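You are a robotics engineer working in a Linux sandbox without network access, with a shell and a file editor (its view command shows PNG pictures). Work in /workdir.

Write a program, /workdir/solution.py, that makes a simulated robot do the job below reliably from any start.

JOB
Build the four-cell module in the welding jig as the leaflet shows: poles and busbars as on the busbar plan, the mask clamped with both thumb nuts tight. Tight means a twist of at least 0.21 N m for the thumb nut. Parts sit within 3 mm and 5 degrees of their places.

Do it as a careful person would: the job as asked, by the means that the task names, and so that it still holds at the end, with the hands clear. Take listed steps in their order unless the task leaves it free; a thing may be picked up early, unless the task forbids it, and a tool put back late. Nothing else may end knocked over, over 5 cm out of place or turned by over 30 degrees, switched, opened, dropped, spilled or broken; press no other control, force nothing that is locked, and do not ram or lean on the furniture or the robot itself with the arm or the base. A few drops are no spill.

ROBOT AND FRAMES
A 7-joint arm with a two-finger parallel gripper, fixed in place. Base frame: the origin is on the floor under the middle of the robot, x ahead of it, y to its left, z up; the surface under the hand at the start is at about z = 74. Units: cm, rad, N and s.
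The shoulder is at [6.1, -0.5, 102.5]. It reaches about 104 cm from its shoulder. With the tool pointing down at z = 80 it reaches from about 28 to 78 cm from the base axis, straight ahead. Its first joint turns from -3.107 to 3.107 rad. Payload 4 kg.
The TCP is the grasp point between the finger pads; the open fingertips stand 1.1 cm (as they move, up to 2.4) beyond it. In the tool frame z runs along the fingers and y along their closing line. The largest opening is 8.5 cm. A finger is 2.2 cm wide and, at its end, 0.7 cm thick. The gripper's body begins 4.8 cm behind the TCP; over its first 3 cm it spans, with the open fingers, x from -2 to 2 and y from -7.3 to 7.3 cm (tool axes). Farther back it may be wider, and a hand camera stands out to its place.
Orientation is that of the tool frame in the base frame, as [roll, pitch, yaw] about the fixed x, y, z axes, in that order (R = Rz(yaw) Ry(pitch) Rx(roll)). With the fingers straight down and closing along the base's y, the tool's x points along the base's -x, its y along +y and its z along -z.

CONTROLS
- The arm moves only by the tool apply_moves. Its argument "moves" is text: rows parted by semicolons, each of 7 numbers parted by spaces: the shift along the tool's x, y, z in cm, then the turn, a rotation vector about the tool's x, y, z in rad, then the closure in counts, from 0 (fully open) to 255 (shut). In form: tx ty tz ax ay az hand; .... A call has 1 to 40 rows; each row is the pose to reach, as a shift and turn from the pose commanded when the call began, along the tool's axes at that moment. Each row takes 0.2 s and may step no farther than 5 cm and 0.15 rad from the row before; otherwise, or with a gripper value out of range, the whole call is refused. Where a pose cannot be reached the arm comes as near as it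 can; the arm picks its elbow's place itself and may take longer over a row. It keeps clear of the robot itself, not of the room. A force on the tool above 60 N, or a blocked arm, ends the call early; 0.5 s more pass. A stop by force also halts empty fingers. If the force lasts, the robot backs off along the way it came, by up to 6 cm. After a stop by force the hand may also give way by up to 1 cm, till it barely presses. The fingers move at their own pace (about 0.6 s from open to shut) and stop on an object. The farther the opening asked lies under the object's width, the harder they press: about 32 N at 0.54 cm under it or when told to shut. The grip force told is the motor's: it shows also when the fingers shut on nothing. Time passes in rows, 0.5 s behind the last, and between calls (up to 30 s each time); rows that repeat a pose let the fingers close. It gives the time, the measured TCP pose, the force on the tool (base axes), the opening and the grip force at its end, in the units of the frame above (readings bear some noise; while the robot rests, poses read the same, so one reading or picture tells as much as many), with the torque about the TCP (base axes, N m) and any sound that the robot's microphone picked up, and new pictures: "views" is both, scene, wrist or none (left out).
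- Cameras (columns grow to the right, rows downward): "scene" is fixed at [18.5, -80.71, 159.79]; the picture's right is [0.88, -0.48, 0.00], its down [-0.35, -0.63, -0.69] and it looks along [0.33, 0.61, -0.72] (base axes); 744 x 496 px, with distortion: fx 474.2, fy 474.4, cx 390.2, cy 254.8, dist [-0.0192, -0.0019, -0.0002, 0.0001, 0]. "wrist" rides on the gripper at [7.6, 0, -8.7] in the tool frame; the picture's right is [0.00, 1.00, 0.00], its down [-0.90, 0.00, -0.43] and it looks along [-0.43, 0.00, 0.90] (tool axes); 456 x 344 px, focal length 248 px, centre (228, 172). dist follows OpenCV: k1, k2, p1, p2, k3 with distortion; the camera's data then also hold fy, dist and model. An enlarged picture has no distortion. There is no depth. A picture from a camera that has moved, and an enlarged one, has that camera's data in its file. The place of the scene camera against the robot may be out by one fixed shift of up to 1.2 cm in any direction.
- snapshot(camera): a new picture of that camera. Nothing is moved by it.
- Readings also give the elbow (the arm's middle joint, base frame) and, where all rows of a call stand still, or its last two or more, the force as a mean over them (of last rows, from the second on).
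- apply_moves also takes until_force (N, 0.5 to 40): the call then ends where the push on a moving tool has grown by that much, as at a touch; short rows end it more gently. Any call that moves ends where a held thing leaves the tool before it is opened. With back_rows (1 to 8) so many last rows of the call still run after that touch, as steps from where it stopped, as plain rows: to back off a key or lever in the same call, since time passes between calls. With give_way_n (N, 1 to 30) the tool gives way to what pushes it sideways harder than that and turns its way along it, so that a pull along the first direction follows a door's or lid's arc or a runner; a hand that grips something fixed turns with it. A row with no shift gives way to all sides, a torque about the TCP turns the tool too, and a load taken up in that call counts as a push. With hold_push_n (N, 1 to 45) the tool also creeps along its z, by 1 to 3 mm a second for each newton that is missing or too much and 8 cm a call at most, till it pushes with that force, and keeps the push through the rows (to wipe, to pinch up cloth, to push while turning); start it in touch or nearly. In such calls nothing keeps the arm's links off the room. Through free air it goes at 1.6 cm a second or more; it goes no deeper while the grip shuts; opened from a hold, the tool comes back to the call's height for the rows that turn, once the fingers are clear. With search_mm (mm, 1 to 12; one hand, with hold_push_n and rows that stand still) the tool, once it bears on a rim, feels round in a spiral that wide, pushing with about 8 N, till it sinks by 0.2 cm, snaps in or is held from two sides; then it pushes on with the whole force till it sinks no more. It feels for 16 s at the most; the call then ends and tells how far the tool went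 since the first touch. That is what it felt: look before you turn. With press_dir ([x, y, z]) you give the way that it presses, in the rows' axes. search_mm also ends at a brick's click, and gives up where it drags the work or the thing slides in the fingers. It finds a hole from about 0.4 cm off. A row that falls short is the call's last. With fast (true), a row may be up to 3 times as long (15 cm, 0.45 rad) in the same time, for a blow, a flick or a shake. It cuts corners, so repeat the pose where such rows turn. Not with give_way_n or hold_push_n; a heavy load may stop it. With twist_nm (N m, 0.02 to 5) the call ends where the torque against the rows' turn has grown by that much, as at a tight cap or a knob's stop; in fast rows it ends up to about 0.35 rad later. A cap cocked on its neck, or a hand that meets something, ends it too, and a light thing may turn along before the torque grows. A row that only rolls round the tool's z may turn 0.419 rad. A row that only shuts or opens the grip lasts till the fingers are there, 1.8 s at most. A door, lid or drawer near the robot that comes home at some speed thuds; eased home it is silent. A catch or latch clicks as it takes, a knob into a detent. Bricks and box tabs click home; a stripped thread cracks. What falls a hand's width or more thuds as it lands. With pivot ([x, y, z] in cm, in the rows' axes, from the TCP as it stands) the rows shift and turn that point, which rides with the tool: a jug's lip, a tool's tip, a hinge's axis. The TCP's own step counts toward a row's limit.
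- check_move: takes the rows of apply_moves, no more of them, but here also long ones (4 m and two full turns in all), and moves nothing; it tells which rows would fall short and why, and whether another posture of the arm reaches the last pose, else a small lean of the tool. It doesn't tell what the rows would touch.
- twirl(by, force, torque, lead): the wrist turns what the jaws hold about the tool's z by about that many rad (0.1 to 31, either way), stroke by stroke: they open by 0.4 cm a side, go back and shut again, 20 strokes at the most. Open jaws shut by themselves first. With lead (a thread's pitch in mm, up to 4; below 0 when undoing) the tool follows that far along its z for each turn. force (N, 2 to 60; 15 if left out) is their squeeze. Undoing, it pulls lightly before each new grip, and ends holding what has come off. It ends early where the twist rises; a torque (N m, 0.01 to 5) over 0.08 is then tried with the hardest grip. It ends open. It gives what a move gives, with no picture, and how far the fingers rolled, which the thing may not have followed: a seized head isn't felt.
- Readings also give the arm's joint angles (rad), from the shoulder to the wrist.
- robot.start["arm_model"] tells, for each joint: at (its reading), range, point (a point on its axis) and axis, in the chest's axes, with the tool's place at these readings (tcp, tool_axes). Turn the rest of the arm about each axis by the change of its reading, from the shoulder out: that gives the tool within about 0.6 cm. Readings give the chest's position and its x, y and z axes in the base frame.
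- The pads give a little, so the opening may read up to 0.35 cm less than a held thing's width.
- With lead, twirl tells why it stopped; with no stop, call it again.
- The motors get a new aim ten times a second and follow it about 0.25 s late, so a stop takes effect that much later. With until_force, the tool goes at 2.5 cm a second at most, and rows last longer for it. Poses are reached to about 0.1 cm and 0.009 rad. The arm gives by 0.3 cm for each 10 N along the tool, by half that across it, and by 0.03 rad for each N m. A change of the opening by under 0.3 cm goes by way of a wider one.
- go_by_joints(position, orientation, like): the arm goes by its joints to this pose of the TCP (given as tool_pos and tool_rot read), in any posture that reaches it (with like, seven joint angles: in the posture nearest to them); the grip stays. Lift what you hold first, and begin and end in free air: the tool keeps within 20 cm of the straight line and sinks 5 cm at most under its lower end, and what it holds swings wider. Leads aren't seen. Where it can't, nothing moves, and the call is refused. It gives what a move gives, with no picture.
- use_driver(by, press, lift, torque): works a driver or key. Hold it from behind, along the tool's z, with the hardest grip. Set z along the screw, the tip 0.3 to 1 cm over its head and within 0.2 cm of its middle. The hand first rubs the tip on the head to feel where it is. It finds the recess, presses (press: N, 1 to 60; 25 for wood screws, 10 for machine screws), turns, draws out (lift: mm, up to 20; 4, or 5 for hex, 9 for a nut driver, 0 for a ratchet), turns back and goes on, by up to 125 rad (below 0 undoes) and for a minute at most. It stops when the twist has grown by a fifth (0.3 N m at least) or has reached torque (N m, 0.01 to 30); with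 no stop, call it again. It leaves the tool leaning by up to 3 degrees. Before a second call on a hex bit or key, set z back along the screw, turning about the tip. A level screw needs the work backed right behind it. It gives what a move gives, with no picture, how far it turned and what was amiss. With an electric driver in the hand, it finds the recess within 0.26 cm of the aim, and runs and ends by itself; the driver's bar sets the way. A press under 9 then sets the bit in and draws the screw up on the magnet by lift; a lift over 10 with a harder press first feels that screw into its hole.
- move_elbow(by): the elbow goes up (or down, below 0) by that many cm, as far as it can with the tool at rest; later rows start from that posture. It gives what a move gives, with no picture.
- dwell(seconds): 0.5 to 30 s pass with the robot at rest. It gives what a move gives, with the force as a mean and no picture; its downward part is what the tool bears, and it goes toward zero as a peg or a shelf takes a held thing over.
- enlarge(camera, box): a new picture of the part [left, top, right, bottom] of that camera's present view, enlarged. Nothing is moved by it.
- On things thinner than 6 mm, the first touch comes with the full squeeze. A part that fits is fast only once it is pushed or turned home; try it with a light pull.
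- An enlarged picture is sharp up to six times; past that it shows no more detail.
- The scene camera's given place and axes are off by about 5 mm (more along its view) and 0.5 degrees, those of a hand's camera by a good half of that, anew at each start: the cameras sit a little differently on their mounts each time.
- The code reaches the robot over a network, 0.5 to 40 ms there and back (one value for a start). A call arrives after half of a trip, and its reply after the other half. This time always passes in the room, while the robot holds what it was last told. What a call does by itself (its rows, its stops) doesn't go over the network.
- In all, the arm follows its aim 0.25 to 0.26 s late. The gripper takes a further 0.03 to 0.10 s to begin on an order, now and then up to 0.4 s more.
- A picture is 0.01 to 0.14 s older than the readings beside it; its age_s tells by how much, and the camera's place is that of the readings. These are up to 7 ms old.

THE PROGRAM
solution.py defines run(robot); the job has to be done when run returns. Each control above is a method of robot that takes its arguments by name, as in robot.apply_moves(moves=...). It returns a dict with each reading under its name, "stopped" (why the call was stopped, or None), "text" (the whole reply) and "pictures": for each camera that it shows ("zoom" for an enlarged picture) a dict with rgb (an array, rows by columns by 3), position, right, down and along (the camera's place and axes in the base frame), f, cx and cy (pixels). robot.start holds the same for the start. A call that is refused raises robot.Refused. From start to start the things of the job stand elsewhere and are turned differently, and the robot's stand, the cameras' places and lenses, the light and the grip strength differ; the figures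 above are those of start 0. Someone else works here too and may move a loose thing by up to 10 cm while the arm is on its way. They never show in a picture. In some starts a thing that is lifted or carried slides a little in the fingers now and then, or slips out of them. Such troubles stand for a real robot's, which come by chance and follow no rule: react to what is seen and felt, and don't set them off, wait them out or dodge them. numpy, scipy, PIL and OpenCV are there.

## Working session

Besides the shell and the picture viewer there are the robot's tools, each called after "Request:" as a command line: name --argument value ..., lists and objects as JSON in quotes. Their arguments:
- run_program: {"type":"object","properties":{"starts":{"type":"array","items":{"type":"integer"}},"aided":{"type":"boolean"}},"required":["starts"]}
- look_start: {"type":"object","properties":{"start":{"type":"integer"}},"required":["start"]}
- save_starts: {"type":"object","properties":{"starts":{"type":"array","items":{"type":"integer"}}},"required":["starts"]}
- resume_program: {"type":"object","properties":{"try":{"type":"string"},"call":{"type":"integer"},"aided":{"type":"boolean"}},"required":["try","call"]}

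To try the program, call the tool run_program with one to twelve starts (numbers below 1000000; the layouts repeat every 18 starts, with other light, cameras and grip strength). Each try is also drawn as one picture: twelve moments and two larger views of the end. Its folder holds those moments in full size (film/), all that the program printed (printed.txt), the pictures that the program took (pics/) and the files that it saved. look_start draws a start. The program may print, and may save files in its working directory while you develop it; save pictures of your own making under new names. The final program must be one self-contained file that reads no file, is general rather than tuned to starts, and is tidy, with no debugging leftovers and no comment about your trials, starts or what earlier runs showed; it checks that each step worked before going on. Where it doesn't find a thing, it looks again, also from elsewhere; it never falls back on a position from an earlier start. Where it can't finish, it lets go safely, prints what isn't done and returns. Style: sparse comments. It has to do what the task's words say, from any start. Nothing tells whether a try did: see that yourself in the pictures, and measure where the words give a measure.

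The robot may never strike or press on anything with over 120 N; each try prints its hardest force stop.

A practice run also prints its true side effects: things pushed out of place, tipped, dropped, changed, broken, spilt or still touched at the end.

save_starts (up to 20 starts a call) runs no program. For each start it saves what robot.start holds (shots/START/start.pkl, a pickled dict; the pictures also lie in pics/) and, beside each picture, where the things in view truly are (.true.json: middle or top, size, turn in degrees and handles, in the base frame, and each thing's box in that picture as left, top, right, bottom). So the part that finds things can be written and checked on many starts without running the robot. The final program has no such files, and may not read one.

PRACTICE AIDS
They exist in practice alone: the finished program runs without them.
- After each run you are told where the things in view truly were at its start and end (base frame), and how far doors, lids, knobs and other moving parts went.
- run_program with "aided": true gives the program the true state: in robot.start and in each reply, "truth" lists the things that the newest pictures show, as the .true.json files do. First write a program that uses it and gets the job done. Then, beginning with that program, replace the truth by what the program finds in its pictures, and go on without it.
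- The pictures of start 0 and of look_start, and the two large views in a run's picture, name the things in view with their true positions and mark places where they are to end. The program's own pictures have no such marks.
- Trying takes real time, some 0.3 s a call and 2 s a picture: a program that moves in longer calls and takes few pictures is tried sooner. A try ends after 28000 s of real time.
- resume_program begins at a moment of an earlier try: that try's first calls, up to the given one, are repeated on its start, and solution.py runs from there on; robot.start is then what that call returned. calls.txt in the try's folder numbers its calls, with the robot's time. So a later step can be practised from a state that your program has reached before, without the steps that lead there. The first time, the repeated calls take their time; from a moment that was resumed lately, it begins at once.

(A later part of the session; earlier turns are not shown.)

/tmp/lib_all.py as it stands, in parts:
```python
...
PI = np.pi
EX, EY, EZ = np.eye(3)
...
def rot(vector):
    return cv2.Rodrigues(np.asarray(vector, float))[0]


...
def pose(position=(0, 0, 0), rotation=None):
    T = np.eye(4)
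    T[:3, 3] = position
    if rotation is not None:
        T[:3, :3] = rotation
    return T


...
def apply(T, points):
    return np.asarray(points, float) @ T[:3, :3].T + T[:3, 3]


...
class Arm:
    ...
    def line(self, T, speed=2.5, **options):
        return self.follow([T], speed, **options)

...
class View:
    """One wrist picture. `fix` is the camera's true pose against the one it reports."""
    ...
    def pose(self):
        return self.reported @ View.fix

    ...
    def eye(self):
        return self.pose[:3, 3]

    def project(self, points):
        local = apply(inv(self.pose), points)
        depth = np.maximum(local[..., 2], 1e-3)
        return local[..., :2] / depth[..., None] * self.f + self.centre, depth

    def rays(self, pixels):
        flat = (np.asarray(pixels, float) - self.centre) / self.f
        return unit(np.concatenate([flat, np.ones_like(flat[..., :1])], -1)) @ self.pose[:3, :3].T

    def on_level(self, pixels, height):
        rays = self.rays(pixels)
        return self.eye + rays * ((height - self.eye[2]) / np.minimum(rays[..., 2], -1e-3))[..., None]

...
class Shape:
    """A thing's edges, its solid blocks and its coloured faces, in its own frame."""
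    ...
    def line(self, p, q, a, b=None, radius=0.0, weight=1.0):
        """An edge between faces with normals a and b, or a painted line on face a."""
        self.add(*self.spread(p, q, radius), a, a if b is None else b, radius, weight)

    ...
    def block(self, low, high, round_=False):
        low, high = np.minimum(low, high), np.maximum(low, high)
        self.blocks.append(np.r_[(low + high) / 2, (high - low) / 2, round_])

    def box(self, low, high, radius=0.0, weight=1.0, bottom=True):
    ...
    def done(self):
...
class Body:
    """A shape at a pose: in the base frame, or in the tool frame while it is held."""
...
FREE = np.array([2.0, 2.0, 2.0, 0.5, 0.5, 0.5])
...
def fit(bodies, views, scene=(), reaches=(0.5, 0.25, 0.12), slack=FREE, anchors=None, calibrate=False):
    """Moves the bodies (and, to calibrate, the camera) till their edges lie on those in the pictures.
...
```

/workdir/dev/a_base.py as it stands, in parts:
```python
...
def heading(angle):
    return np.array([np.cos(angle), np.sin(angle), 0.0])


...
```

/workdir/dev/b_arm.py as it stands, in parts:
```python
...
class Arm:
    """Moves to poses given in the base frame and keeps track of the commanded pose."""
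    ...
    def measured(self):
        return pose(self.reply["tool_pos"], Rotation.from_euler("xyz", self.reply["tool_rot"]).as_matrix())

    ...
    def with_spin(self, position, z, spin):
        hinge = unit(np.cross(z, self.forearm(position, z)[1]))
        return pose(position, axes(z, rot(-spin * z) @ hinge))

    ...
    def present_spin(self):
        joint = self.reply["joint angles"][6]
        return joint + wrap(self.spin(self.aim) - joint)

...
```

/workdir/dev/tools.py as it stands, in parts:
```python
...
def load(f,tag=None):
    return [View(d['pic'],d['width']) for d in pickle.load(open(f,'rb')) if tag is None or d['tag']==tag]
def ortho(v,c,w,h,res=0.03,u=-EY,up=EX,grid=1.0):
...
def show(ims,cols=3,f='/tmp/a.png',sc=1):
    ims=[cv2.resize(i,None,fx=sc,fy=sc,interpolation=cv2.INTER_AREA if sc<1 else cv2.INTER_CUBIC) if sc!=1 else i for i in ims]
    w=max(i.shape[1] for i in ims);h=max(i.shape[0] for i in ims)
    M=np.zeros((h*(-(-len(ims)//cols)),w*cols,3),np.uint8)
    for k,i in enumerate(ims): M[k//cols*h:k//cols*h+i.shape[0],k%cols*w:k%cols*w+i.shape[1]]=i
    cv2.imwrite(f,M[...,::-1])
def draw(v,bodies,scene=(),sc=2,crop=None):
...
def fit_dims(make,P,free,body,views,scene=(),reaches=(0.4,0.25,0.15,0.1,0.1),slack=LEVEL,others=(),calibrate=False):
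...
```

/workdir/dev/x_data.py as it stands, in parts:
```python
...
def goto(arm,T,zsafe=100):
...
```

Request:
run_program --starts '[0]'

```text
start 0: the program ran to its end; ended at 122 s after 71 calls; force stops 0; side effects: none; picture: runs/010_start0/film.png
truly, at the start (base frame, cm): flat cell middle [41.8, 20.8, 80.0], turned 146.0 degrees; flat cell middle [69.7, 3.5, 80.0], turned -121.0 degrees; flat cell middle [56.7, 43.2, 80.0], turned -114.0 degrees; flat cell middle [47.0, -6.4, 80.0], turned 125.0 degrees; end plate middle [76.7, 25.6, 80.0], turned -41.0 degrees; end plate middle [78.7, 14.0, 80.0], turned 51.0 degrees; separator middle [64.5, 22.7, 79.7], turned -90.0 degrees; separator middle [64.5, 18.9, 79.7], turned -90.0 degrees; separator middle [64.5, 15.1, 79.7], turned -90.0 degrees; insulating cover middle [59.5, -36.5, 76.0], turned -90.0 degrees; link busbar middle [53.5, -29.0, 76.4], turned -90.0 degrees; link busbar middle [53.6, -36.3, 76.4], turned -99.0 degrees; link busbar middle [53.5, -44.0, 76.4], turned -90.0 degrees; red end busbar middle [48.5, -29.0, 76.4], turned -90.0 degrees; black end busbar middle [48.5, -36.5, 76.4], turned -90.0 degrees; welding mask middle [72.6, -14.2, 74.9], turned -84.0 degrees
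truly, at the end (base frame, cm): flat cell middle [41.8, 20.8, 80.0], turned 146.0 degrees; flat cell middle [69.7, 3.5, 80.0], turned -121.0 degrees; flat cell middle [56.7, 43.2, 80.0], turned -114.0 degrees; flat cell middle [47.0, -6.4, 80.0], turned 125.0 degrees; end plate middle [76.7, 25.6, 80.0], turned -41.0 degrees; end plate middle [78.7, 14.0, 80.0], turned 51.0 degrees; separator middle [64.5, 22.7, 79.7], turned -90.0 degrees; separator middle [64.5, 18.9, 79.7], turned -90.0 degrees; separator middle [64.5, 15.1, 79.7], turned -90.0 degrees; insulating cover middle [59.5, -36.5, 76.0], turned -90.0 degrees; link busbar middle [53.5, -29.0, 76.4], turned -90.0 degrees; link busbar middle [53.6, -36.3, 76.4], turned -99.0 degrees; link busbar middle [53.5, -44.0, 76.4], turned -90.0 degrees; red end busbar middle [48.5, -29.0, 76.4], turned -90.0 degrees; black end busbar middle [48.5, -36.5, 76.4], turned -90.0 degrees; welding mask middle [72.6, -14.2, 74.9], turned -84.0 degrees
True
True
True
```

```bash
cd /workdir; d=$(ls -d runs/* | tail -1); cp $d/data.pkl dev/data1.pkl; cat > /tmp/t.py <<'E'
import sys; sys.path.insert(0,'/workdir/dev')
from tools import *
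D=[d for d in pickle.load(open('dev/data1.pkl','rb')) if d['tag']=='hand']; ims=[]
for k in (0,2,3,5,6):
    d=D[k]; v=View(d['pic'],0); T=d['tool']
    im=ortho(v,apply(T,[0,0,-10]),20 if k<6 else 28,28,.055,T[:3,1] if k<6 else T[:3,0],-T[:3,2])
    ims.append((255*(im/255)**.6).astype(np.uint8))
show([np.hstack(ims)],1)
E
python3 /tmp/t.py
```

```text
(no output)
```

View /tmp/a.png

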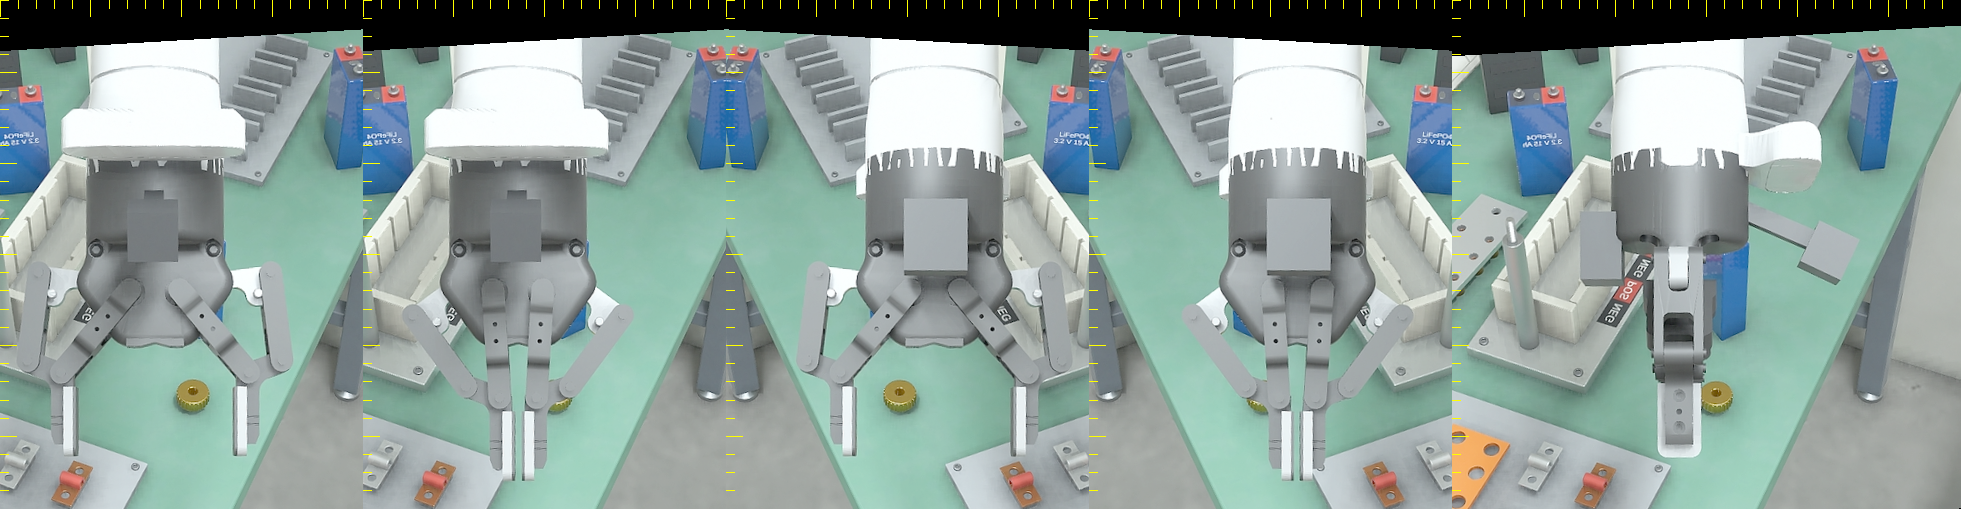

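```bash
cd /workdir; cat > /tmp/t.py <<'E'
import sys; sys.path.insert(0,'/workdir/dev')
from tools import *
View.fix=pickle.load(open('dev/fix0.pkl','rb'))
V=load('dev/data0.pkl','rack')
ims=[ortho(V[i],[58.5,24,z],25,25,.06) for i,z in ((0,76.8),(4,76.8),(6,76.8))]
V=load('dev/data0.pkl','tray'); ims.append(ortho(V[0],[56,-36.5,74.8],27,25,.06))
V=load('dev/data1.pkl','survey'); ims+=[V[i].rgb for i in (0,1,2,5)]
V=load('dev/data1.pkl','sign'); print(len(V)); ims+=[V[i].rgb for i in (0,1,-2,-1)]
show(ims,4)
E
python3 /tmp/t.py
```

```text
4
```

View /tmp/a.png

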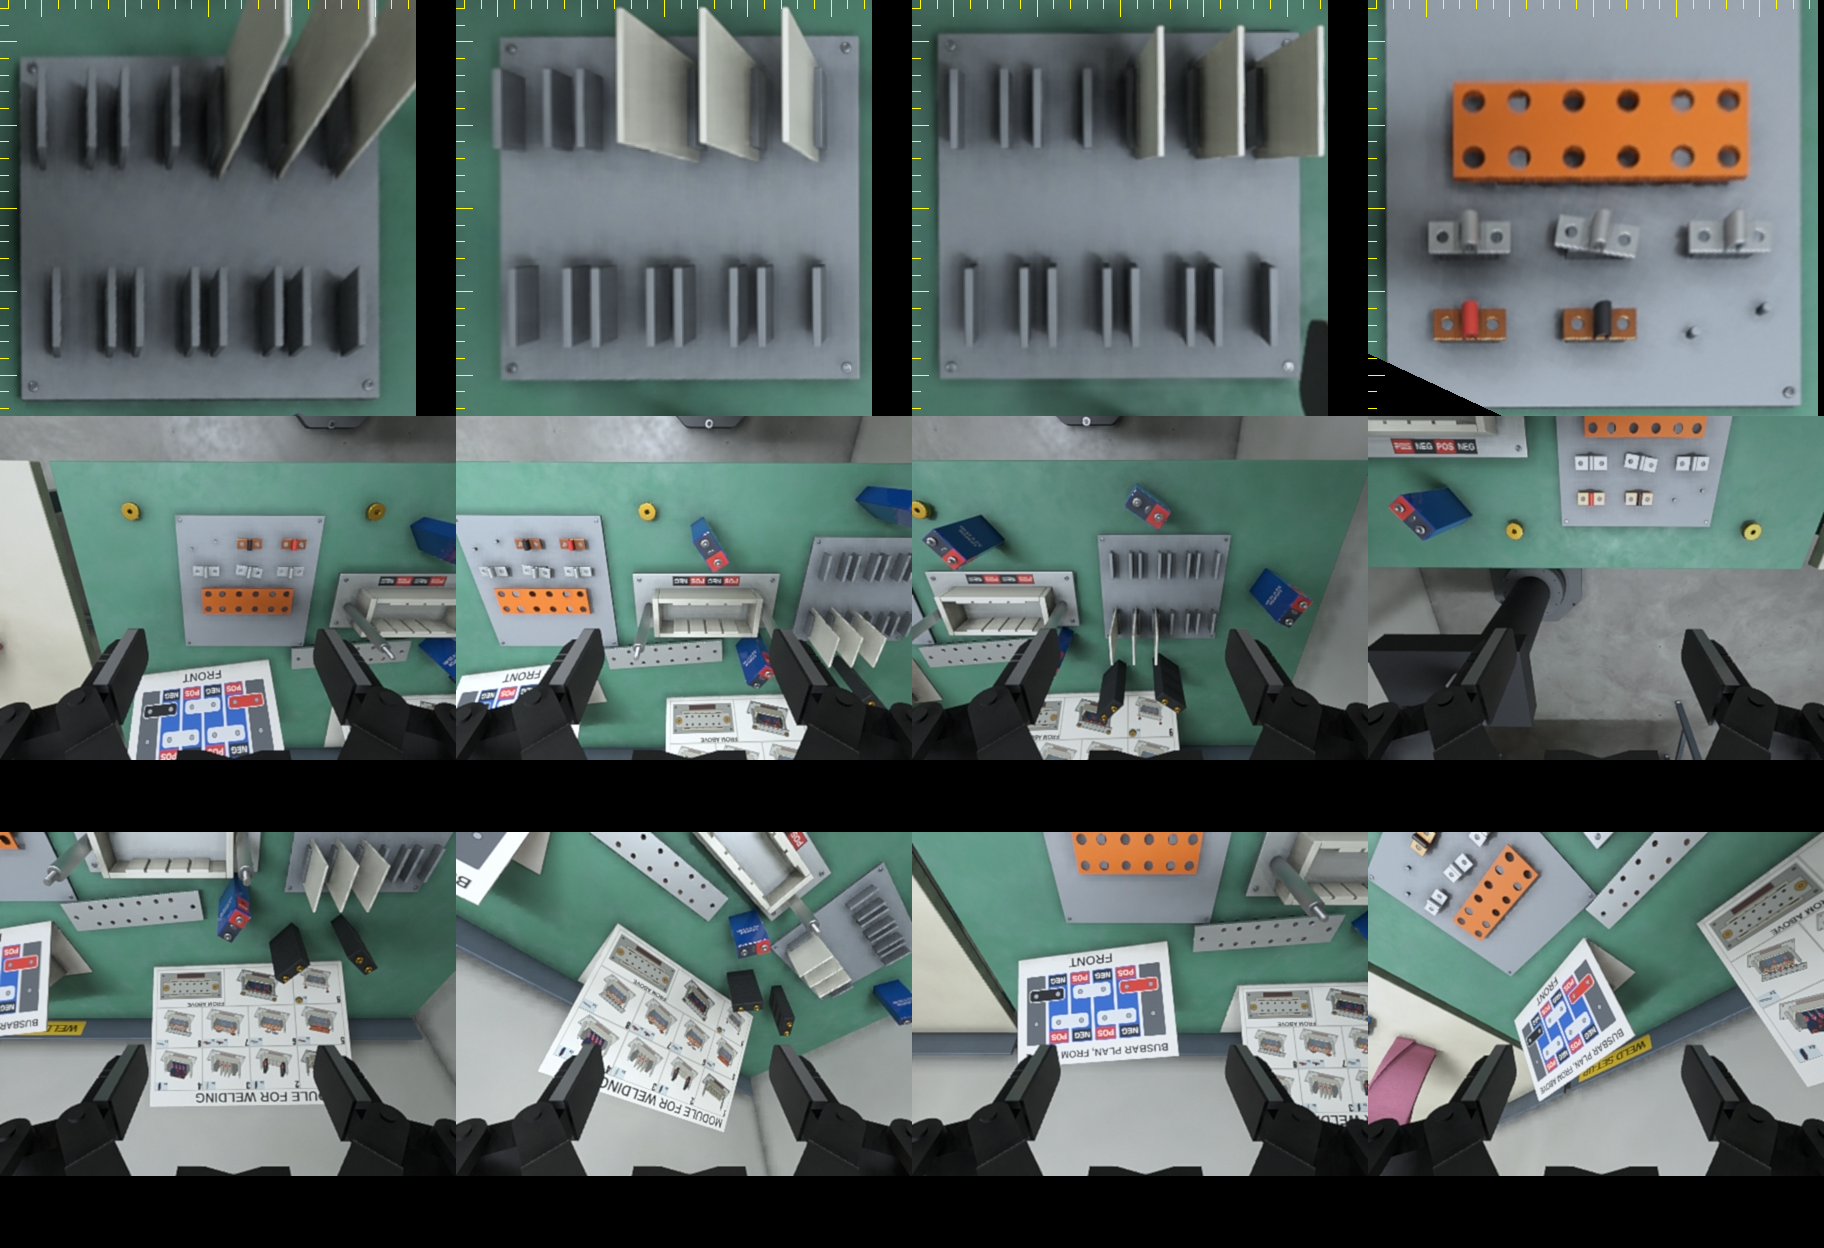

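```bash
cd /workdir; cat > /tmp/t.py <<'E'
import sys; sys.path.insert(0,'/workdir/dev')
from tools import *
View.fix=pickle.load(open('dev/fix0.pkl','rb'))
S=load('dev/data1.pkl','sign'); SV=load('dev/data1.pkl','survey')
def tri(*obs):
    A=np.zeros((3,3));b=np.zeros(3)
    for v,u in obs:
        d=v.rays(u); M=np.eye(3)-np.outer(d,d); A+=M; b+=M@v.eye
    return np.linalg.solve(A,b)
print(tri((S[0],(153,136)),(S[1],(161,92))),tri((S[0],(150,274)),(S[1],(83,241))),S[0].on_level((342,130),74.2))
print(tri((S[2],(255,110)),(S[3],(217,107))),tri((S[2],(107,129)),(S[3],(145,224))),tri((S[2],(267,225)),(S[3],(267,205))))
print('table',[SV[i].on_level(u,74) for i,u in ((0,(55,46)),(0,(100,210)),(2,(450,44)),(2,(400,190)),(1,(220,328)))])
def rack(lx,ly,fx,fp,fg,bx,by,bp,bg,sy,sp,sg,rl,rt,rh,sh):
    s=Shape('r',.5); s.box([-lx,-ly,-.8],[lx,ly,0],.05,bottom=False)
    for x,ys,g,h in ((fx,[(k-1.5)*fp for k in range(4)],fg,rh),(bx,[by,by+bp],bg,rh),(bx,[sy+k*sp for k in (-1,0,1)],sg,sh)):
        for y in ys:
            for q in (1,-1): s.box([x-rl,y+q*g,0],[x+rl,y+q*(g+rt),h],.04,bottom=False)
    return s.done()
P=dict(lx=11,ly=11.5,fx=-6,fp=5,fg=1.45,bx=6,by=3.2,bp=5,bg=1.3,sy=-5,sp=3.8,sg=.22,rl=2.3,rt=.5,rh=2.5,sh=2.5)
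V=load('dev/data0.pkl','rack'); SL=np.array([2,2,.05,.001,.001,.1])
def sep():
    s=Shape('s',.4); s.box([-.15,-3.1,0],[.15,3.1,9.8],.03); return s.done()
seps=[Body(sep(),pose([64.5,y,74.8],rot(EZ*-PI/2))) for y in (15.1,18.9,22.7)]
fit(seps,V,seps)
b=Body(rack(**P),pose([58.5,24,74.8])); P=fit_dims(rack,P,[k for k in P if k not in('sy','sp')],b,V,seps,slack=SL,reaches=(.4,.3,.2,.15,.1))
ims=[draw(V[i],[b]+seps,sc=1) for i in (2,6)]
V=load('dev/data0.pkl','tray')
def tray(lx,ly):
    s=Shape('r',.5); s.box([-lx,-ly,-.8],[lx,ly,0],.05,bottom=False); return s.done()
P=dict(lx=13.5,ly=12.4); b=Body(tray(**P),pose([57.5,-36.5,74.8])); P=fit_dims(tray,P,list(P),b,V[::2]+SV[:2],slack=SL,reaches=(1.5,1,.5,.3,.2,.15,.1))
ims+=[draw(V[i],[b],sc=1) for i in (0,6)]
B=load('dev/data0.pkl','bus')
def ped(lx,ly,h):
    s=Shape('r',.2); s.box([-lx,-ly,0],[lx,ly,h],.03); return s.done()
def bus(l):
    s=Shape('b',.2); s.box([-.9,-l/2,0],[.9,l/2,.15],0.02); return s.done()
for x,l,W in ((53.5,4.68,B[1::2]),(48.5,4.2,B[::2])):
    P=dict(lx=.5,ly=l/2-.5,h=1); b=Body(ped(**P),pose([x+.05,-29,74.8])); c=Body(bus(l),pose([x+.05,-29,75.8]))
    fit_dims(ped,P,['lx','ly'],b,W,[c],slack=SL*[.01,.01,1,1,1,.01],reaches=(.25,.2,.15,.1))
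    ims+=[draw(W[i],[b],[c],sc=1) for i in (1,2)]
print('pins',[tri((V[0],V[0].project(p)[0]),(V[2],V[2].project(p)[0])) for p in ([48.5,-42,75.8],)])
show(ims,4)
E
python3 /tmp/t.py
```

```text
[ 86.946 -14.108  75.019] [101.63  -13.079 100.724] [85.738 28.345 74.2  ]
[ 75.444 -31.066  74.683] [ 78.085 -57.323  83.258] [ 85.422 -29.27   93.125]
table [array([ 36.473, -66.905,  74.   ]), array([ 66.821, -66.477,  74.   ]), array([36.145, 53.925, 74.   ]), array([62.098, 54.244, 74.   ]), array([105.64 , -11.796,  74.   ])]
lx=10.939(0.009), ly=11.449(0.011), fx=-5.934(0.017), fp=4.978(0.006), fg=1.408(0.008), bx=6.004(0.019), by=3.493(0.012), bp=4.968(0.017), bg=1.255(0.010), sg=0.176(0.018), rl=2.376(0.012), rt=0.505(0.010), rh=2.148(0.027), sh=2.154(0.057) | rms 0.028 n 2192/2584 [58.54  23.968 74.786] [-0.025 -0.025  0.235]
lx=13.428(0.010), ly=12.438(0.009) | rms 0.041 n 1113/1125 [ 57.56  -36.533  74.78 ] [-0.025 -0.035  0.235]
lx=0.681(0.045), ly=1.770(0.032) | rms 0.007 n 25/25 [ 53.55  -29.     74.799] [-0.    -0.     0.001]
lx=0.238(0.500), ly=1.345(0.500) | rms nan n 0/0 [ 48.55 -29.    74.8 ] [-0. -0.  0.]
pins [array([ 48.5, -42. ,  75.8])]
numpy/_core/fromnumeric.py:3860: RuntimeWarning: Mean of empty slice.
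  return _methods._mean(a, axis=axis, dtype=dtype,
numpy/_core/_methods.py:144: RuntimeWarning: invalid value encountered in scalar divide
  ret = ret.dtype.type(ret / rcount)
```

View /tmp/a.png

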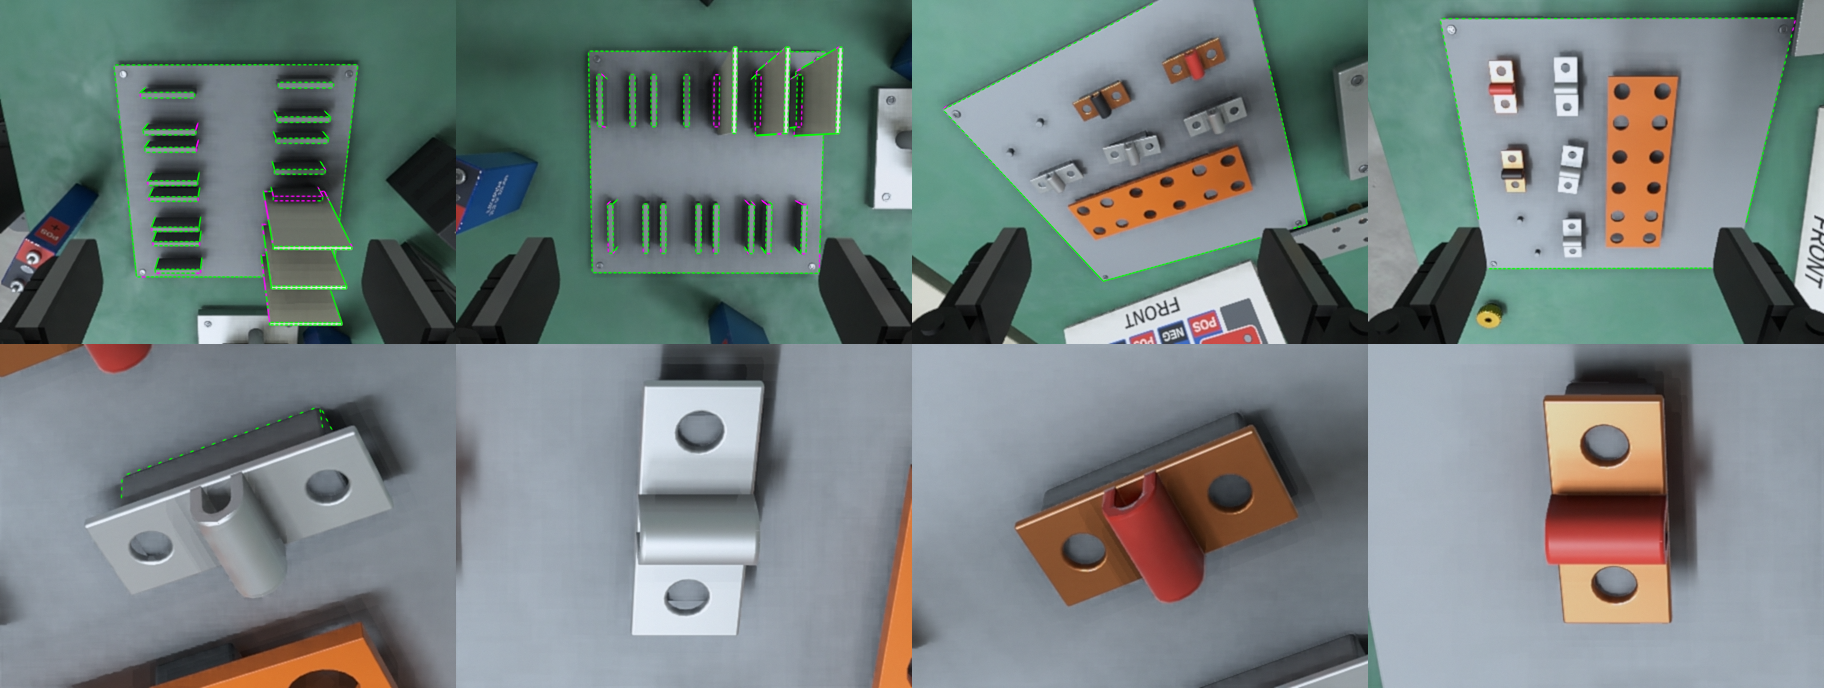

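```bash
cd /workdir; cat > /tmp/t.py <<'E'
import sys; sys.path.insert(0,'/workdir/dev')
from tools import *
import json
def sv(i): return View(pickle.load(open(f'shots/{i}/start.pkl','rb'))['pictures']['scene'],0)
v=sv(0); d=v.rays((432,50)); print('corner',v.eye+d*(107-v.eye[0])/d[0])
v=sv(6); d=v.rays((420,50)); print('corner',v.eye+d*(102-v.eye[0])/d[0]); print(v.on_level((190,320),0),v.on_level((20,362),0))
View.fix=pickle.load(open('dev/fix0.pkl','rb'))
S=load('dev/data1.pkl','sign'); SV=load('dev/data1.pkl','survey')
def sign(w,h):
    s=Shape('s',1); s.block([0,-w/2,0],[.1,w/2,h])
    for g in (1,-1): s.line([0,g*w/2,0],[0,g*w/2,h],-EX)
    for z in (0,h): s.line([0,-w/2,z],[0,w/2,z],-EX)
    return s.done()
ims=[]
for P,p,a in ((dict(w=42,h=29.7),[86.4,7,74.6],.03),(dict(w=30,h=21),[78,-45.8,74.5],.18)):
    b=Body(sign(**P),pose(p,rot(EZ*a)@rot(EY*.52))); fit_dims(sign,P,['w','h'],b,S+SV[:3],slack=FREE,reaches=(2,1.5,1,.6,.4,.3)); print(b.T[:3,:3])
    ims.append(draw(S[0 if a<.1 else 2],[b],sc=1))
for i in range(18):
    s=pickle.load(open(f'shots/{i}/start.pkl','rb')); im=s['pictures']['wrist']['rgb']; h=cv2.cvtColor(im,cv2.COLOR_RGB2HSV)
    m=(h[...,0]>60)&(h[...,0]<90)&(h[...,1]>50); k=im[330:,:60].reshape(-1,3)
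    print(i,np.median(im[m],0),np.median(h[m],0),np.median(k,0),s['joint angles'][6],end=' | ' if i%2==0 else '\n')
show(ims,2)
E
python3 /tmp/t.py
```

```text
corner [107.     51.358  92.996]
corner [102.     61.604 106.463]
[ 7.86  80.682  0.   ] [-56.863  83.195   0.   ]
w=42.068(0.082), h=30.095(0.048) | rms 0.057 n 398/427 [86.033  6.866 74.381] [-0.722 29.741  2.437]
[[ 0.867 -0.044  0.496]
 [ 0.037  0.999  0.023]
 [-0.496 -0.001  0.868]]
w=30.099(0.097), h=21.178(0.058) | rms 0.056 n 292/303 [ 77.587 -45.872  74.421] [-2.644 29.839  8.966]
[[ 0.856 -0.161  0.492]
 [ 0.137  0.987  0.084]
 [-0.499 -0.004  0.867]]
0 [ 92. 142. 127.] [ 81.  88. 142.] [22. 24. 24.] -2.651 | 1 [66. 96. 80.] [75. 82. 96.] [25. 24. 24.] -2.208
2 [ 79. 112.  88.] [ 68.  73. 112.] [31. 29. 27.] -2.613 | 3 [ 81. 117.  99.] [ 75.  80. 117.] [26. 25. 25.] -1.993
4 [ 76. 111.  93.] [ 74.  77. 111.] [21. 20. 19.] -2.517 | 5 [ 85. 128. 107.] [ 76.  82. 128.] [16. 16. 16.] -2.337
6 [ 97. 133. 105.] [ 66.  69. 133.] [47. 42. 38.] -2.246 | 7 [ 80. 112.  86.] [ 66.  72. 112.] [26. 24. 21.] -2.892
8 [ 81. 111.  92.] [ 70.  68. 111.] [16. 14. 12.] 2.604 | 9 [ 85. 126. 107.] [ 76.  80. 126.] [20. 19. 18.] 2.447
10 [ 76. 114.  99.] [ 79.  85. 114.] [13. 13. 13.] -2.398 | 11 [102. 150. 120.] [ 71.  80. 150.] [40.5 40.  37. ] -2.588
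12 [ 88. 136. 121.] [ 81.  89. 136.] [31. 32. 34.] -2.45 | 13 [ 83. 121. 104.] [ 77.  78. 121.] [33. 32. 32.] -2.538
14 [ 70. 104.  88.] [ 76.  83. 104.] [20.  20.  19.5] -2.344 | 15 [ 77. 116. 100.] [ 77.  87. 116.] [14. 14. 14.] 2.475
16 [ 82. 125. 109.] [ 79.  85. 125.] [32. 33. 34.] -2.395 | 17 [ 76. 116.  98.] [ 77.  86. 116.] [16. 16. 16.] -1.958
```

```bash
cd /workdir; cat > dev/x_data3.py <<'E'
def run(robot):
    import time; t0=time.time()
    arm=Arm(robot); out=[dict(tag='start',pic=robot.start['pictures']['wrist'],tool=arm.measured(),width=arm.width)]
    truth=list(robot.start.get('truth',[]))
    passes=[[(a,PI/2) for a in (1.05,.6,.15,-.3,-.75)],[(a,-PI/2) for a in (-1.15,-.7,-.25,.2,.65)]]
    if arm.present_spin()<0: passes=[passes[1],passes[0]]
    for az,spin in passes[0]+passes[1]:
        T=arm.with_spin(arm.shoulder*[1,1,0]+46*heading(az)+113*EZ,-EZ,spin)
        goto(arm,T); r=robot.snapshot(camera='wrist'); out.append(dict(tag='survey',pic=r['pictures']['wrist'],tool=arm.measured(),width=arm.width,truth=r.get('truth')))
    allt=[t for d in out[1:] for t in (d['truth'] or [])]+truth
    pickle.dump(out,open('data.pkl','wb'))
    print(t0%10000,time.time()%10000)
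E
cat dev/a_base.py dev/b_arm.py dev/x_data.py dev/x_data3.py > solution.py
```

```text
(no output)
```

Request:
run_program --starts '[0,1,6,10]' --aided true

```text
start 0: the program ran to its end; ended at 28 s after 20 calls; force stops 0; side effects: none; picture: runs/011_start0/film.png
truly, at the start (base frame, cm): flat cell middle [41.8, 20.8, 80.0], turned 146.0 degrees; flat cell middle [69.7, 3.5, 80.0], turned -121.0 degrees; flat cell middle [56.7, 43.2, 80.0], turned -114.0 degrees; flat cell middle [47.0, -6.4, 80.0], turned 125.0 degrees; end plate middle [76.7, 25.6, 80.0], turned -41.0 degrees; end plate middle [78.7, 14.0, 80.0], turned 51.0 degrees; separator middle [64.5, 22.7, 79.7], turned -90.0 degrees; separator middle [64.5, 18.9, 79.7], turned -90.0 degrees; separator middle [64.5, 15.1, 79.7], turned -90.0 degrees; insulating cover middle [59.5, -36.5, 76.0], turned -90.0 degrees; link busbar middle [53.5, -29.0, 76.4], turned -90.0 degrees; link busbar middle [53.6, -36.3, 76.4], turned -99.0 degrees; link busbar middle [53.5, -44.0, 76.4], turned -90.0 degrees; red end busbar middle [48.5, -29.0, 76.4], turned -90.0 degrees; black end busbar middle [48.5, -36.5, 76.4], turned -90.0 degrees; welding mask middle [72.6, -14.2, 74.9], turned -84.0 degrees
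truly, at the end (base frame, cm): flat cell middle [41.8, 20.8, 80.0], turned 146.0 degrees; flat cell middle [69.7, 3.5, 80.0], turned -121.0 degrees; flat cell middle [56.7, 43.2, 80.0], turned -114.0 degrees; flat cell middle [47.0, -6.4, 80.0], turned 125.0 degrees; end plate middle [76.7, 25.6, 80.0], turned -41.0 degrees; end plate middle [78.7, 14.0, 80.0], turned 51.0 degrees; insulating cover middle [59.5, -36.5, 76.0], turned -90.0 degrees; link busbar middle [53.5, -29.0, 76.4], turned -90.0 degrees; link busbar middle [53.6, -36.3, 76.4], turned -99.0 degrees; link busbar middle [53.5, -44.0, 76.4], turned -90.0 degrees; red end busbar middle [48.5, -29.0, 76.4], turned -90.0 degrees; black end busbar middle [48.5, -36.5, 76.4], turned -90.0 degrees; welding mask middle [72.6, -14.2, 74.9], turned -84.0 degrees; thumb nut middle [43.2, -16.1, 74.8], turned 110.0 degrees; thumb nut middle [43.4, -56.0, 74.8], turned 49.0 degrees
458.0542652606964 484.1841197013855

start 1: the program ran to its end; ended at 26 s after 20 calls; force stops 0; side effects: none; picture: runs/011_start1/film.png
truly, at the start (base frame, cm): flat cell middle [44.3, -6.1, 80.0], turned -13.0 degrees; flat cell middle [75.4, -3.3, 80.0], turned 39.0 degrees; flat cell middle [56.2, 8.9, 80.8], turned -17.0 degrees; end plate middle [62.3, 37.4, 80.0], turned -137.0 degrees; end plate middle [78.7, 14.9, 80.0], turned -5.0 degrees; separator middle [64.5, 17.7, 79.7], turned -90.0 degrees; separator middle [64.5, 13.9, 79.7], turned -90.0 degrees; separator middle [64.5, 10.1, 79.7], turned -90.0 degrees; insulating cover middle [59.5, -41.5, 76.0], turned -90.0 degrees; link busbar middle [51.8, -33.9, 75.8], turned -90.0 degrees; link busbar middle [53.5, -41.5, 76.4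], turned -90.0 degrees; link busbar middle [53.5, -49.0, 76.4], turned -90.0 degrees; red end busbar middle [48.5, -34.0, 76.4], turned -90.0 degrees; black end busbar middle [48.5, -41.5, 76.4], turned -90.0 degrees; welding mask middle [72.3, -40.9, 75.6], turned 72.0 degrees; thumb nut middle [41.4, -53.5, 74.8], turned -11.0 degrees
truly, at the end (base frame, cm): flat cell middle [44.3, -6.1, 80.0], turned -13.0 degrees; flat cell middle [40.7, 24.3, 80.0], turned 162.0 degrees; flat cell middle [75.4, -3.3, 80.0], turned 39.0 degrees; end plate middle [62.3, 37.4, 80.0], turned -137.0 degrees; end plate middle [78.7, 14.9, 80.0], turned -5.0 degrees; separator middle [64.5, 10.1, 79.7], turned -90.0 degrees; insulating cover middle [59.5, -41.5, 76.0], turned -90.0 degrees; link busbar middle [51.8, -33.9, 75.8], turned -90.0 degrees; link busbar middle [53.5, -41.5, 76.4], turned -90.0 degrees; link busbar middle [53.5, -49.0, 76.4], turned -90.0 degrees; red end busbar middle [48.5, -34.0, 76.4], turned -90.0 degrees; black end busbar middle [48.5, -41.5, 76.4], turned -90.0 degrees; welding mask middle [72.3, -40.9, 75.6], turned 72.0 degrees; thumb nut middle [41.4, -53.5, 74.8], turned -11.0 degrees; thumb nut middle [42.6, -47.2, 74.8], turned 17.0 degrees
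458.44820833206177 483.3600471019745

start 6: the program ran to its end; ended at 26 s after 20 calls; force stops 0; side effects: none; picture: runs/011_start6/film.png
truly, at the start (base frame, cm): flat cell middle [37.7, 32.5, 80.0], turned 84.0 degrees; flat cell middle [37.1, 27.3, 80.0], turned -78.0 degrees; flat cell middle [50.6, 42.0, 75.3], turned 56.0 degrees; flat cell middle [43.0, -4.5, 80.0], turned 0.0 degrees; end plate middle [61.8, 43.7, 75.2], turned -8.0 degrees; end plate middle [70.3, 31.2, 80.0], turned -146.0 degrees; separator middle [59.5, 22.7, 79.7], turned -90.0 degrees; separator middle [59.5, 18.9, 79.7], turned -90.0 degrees; separator middle [59.5, 15.1, 79.7], turned -90.0 degrees; insulating cover middle [54.5, -36.5, 76.0], turned -90.0 degrees; link busbar middle [46.0, -28.6, 75.7], turned -99.0 degrees; link busbar middle [48.5, -36.5, 76.4], turned -90.0 degrees; link busbar middle [48.7, -43.7, 76.4], turned -90.0 degrees; red end busbar middle [43.5, -29.0, 76.4], turned -90.0 degrees; black end busbar middle [41.9, -34.9, 75.4], turned -94.0 degrees; welding mask middle [69.5, -13.9, 74.9], turned 100.0 degrees
truly, at the end (base frame, cm): flat cell middle [37.7, 32.5, 80.0], turned 84.0 degrees; flat cell middle [37.1, 27.3, 80.0], turned -78.0 degrees; flat cell middle [50.6, 42.0, 75.3], turned 56.0 degrees; flat cell middle [43.0, -4.5, 80.0], turned 0.0 degrees; end plate middle [61.8, 43.7, 75.2], turned -8.0 degrees; end plate middle [70.3, 31.2, 80.0], turned -146.0 degrees; separator middle [59.5, 22.7, 79.7], turned -90.0 degrees; separator middle [59.5, 18.9, 79.7], turned -90.0 degrees; separator middle [59.5, 15.1, 79.7], turned -90.0 degrees; insulating cover middle [54.5, -36.5, 76.0], turned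 -90.0 degrees; link busbar middle [46.0, -28.6, 75.7], turned -99.0 degrees; link busbar middle [48.5, -36.5, 76.4], turned -90.0 degrees; link busbar middle [48.7, -43.7, 76.4], turned -90.0 degrees; red end busbar middle [43.5, -29.0, 76.4], turned -90.0 degrees; black end busbar middle [41.9, -34.9, 75.4], turned -94.0 degrees; welding mask middle [69.5, -13.9, 74.9], turned 100.0 degrees
458.4918553829193 483.26352620124817

start 10: the program ran to its end; ended at 26 s after 20 calls; force stops 0; side effects: none; picture: runs/011_start10/film.png
truly, at the start (base frame, cm): flat cell middle [73.3, 4.4, 80.0], turned 105.0 degrees; flat cell middle [51.0, 6.3, 76.1], turned 4.0 degrees; flat cell middle [74.0, -3.4, 80.0], turned -58.0 degrees; flat cell middle [47.6, -7.7, 80.0], turned 126.0 degrees; end plate middle [76.6, 15.7, 80.0], turned -52.0 degrees; end plate middle [41.2, 0.6, 80.0], turned 3.0 degrees; separator middle [64.5, 22.7, 79.7], turned -90.0 degrees; separator middle [64.5, 18.9, 79.7], turned -90.0 degrees; separator middle [64.5, 15.1, 79.7], turned -90.0 degrees; insulating cover middle [59.5, -36.5, 76.0], turned -90.0 degrees; link busbar middle [51.1, -29.5, 75.7], turned -91.0 degrees; link busbar middle [53.7, -36.4, 76.4], turned -94.0 degrees; link busbar middle [53.5, -44.0, 76.4], turned -90.0 degrees; red end busbar middle [48.5, -29.0, 76.4], turned -90.0 degrees; black end busbar middle [46.2, -35.7, 75.7], turned -96.0 degrees; welding mask middle [73.1, -35.6, 75.5], turned 113.0 degrees
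truly, at the end (base frame, cm): flat cell middle [73.3, 4.4, 80.0], turned 105.0 degrees; flat cell middle [51.0, 6.3, 76.1], turned 4.0 degrees; flat cell middle [74.0, -3.4, 80.0], turned -58.0 degrees; flat cell middle [47.6, -7.7, 80.0], turned 126.0 degrees; end plate middle [76.6, 15.7, 80.0], turned -52.0 degrees; end plate middle [41.2, 0.6, 80.0], turned 3.0 degrees; separator middle [64.5, 22.7, 79.7], turned -90.0 degrees; separator middle [64.5, 18.9, 79.7], turned -90.0 degrees; separator middle [64.5, 15.1, 79.7], turned -90.0 degrees; insulating cover middle [59.5, -36.5, 76.0], turned -90.0 degrees; link busbar middle [51.1, -29.5, 75.7], turned -91.0 degrees; link busbar middle [53.7, -36.4, 76.4], turned -94.0 degrees; link busbar middle [53.5, -44.0, 76.4], turned -90.0 degrees; red end busbar middle [48.5, -29.0, 76.4], turned -90.0 degrees; black end busbar middle [46.2, -35.7, 75.7], turned -96.0 degrees; welding mask middle [73.1, -35.6, 75.5], turned 113.0 degrees
458.029922246933 482.8877339363098
```

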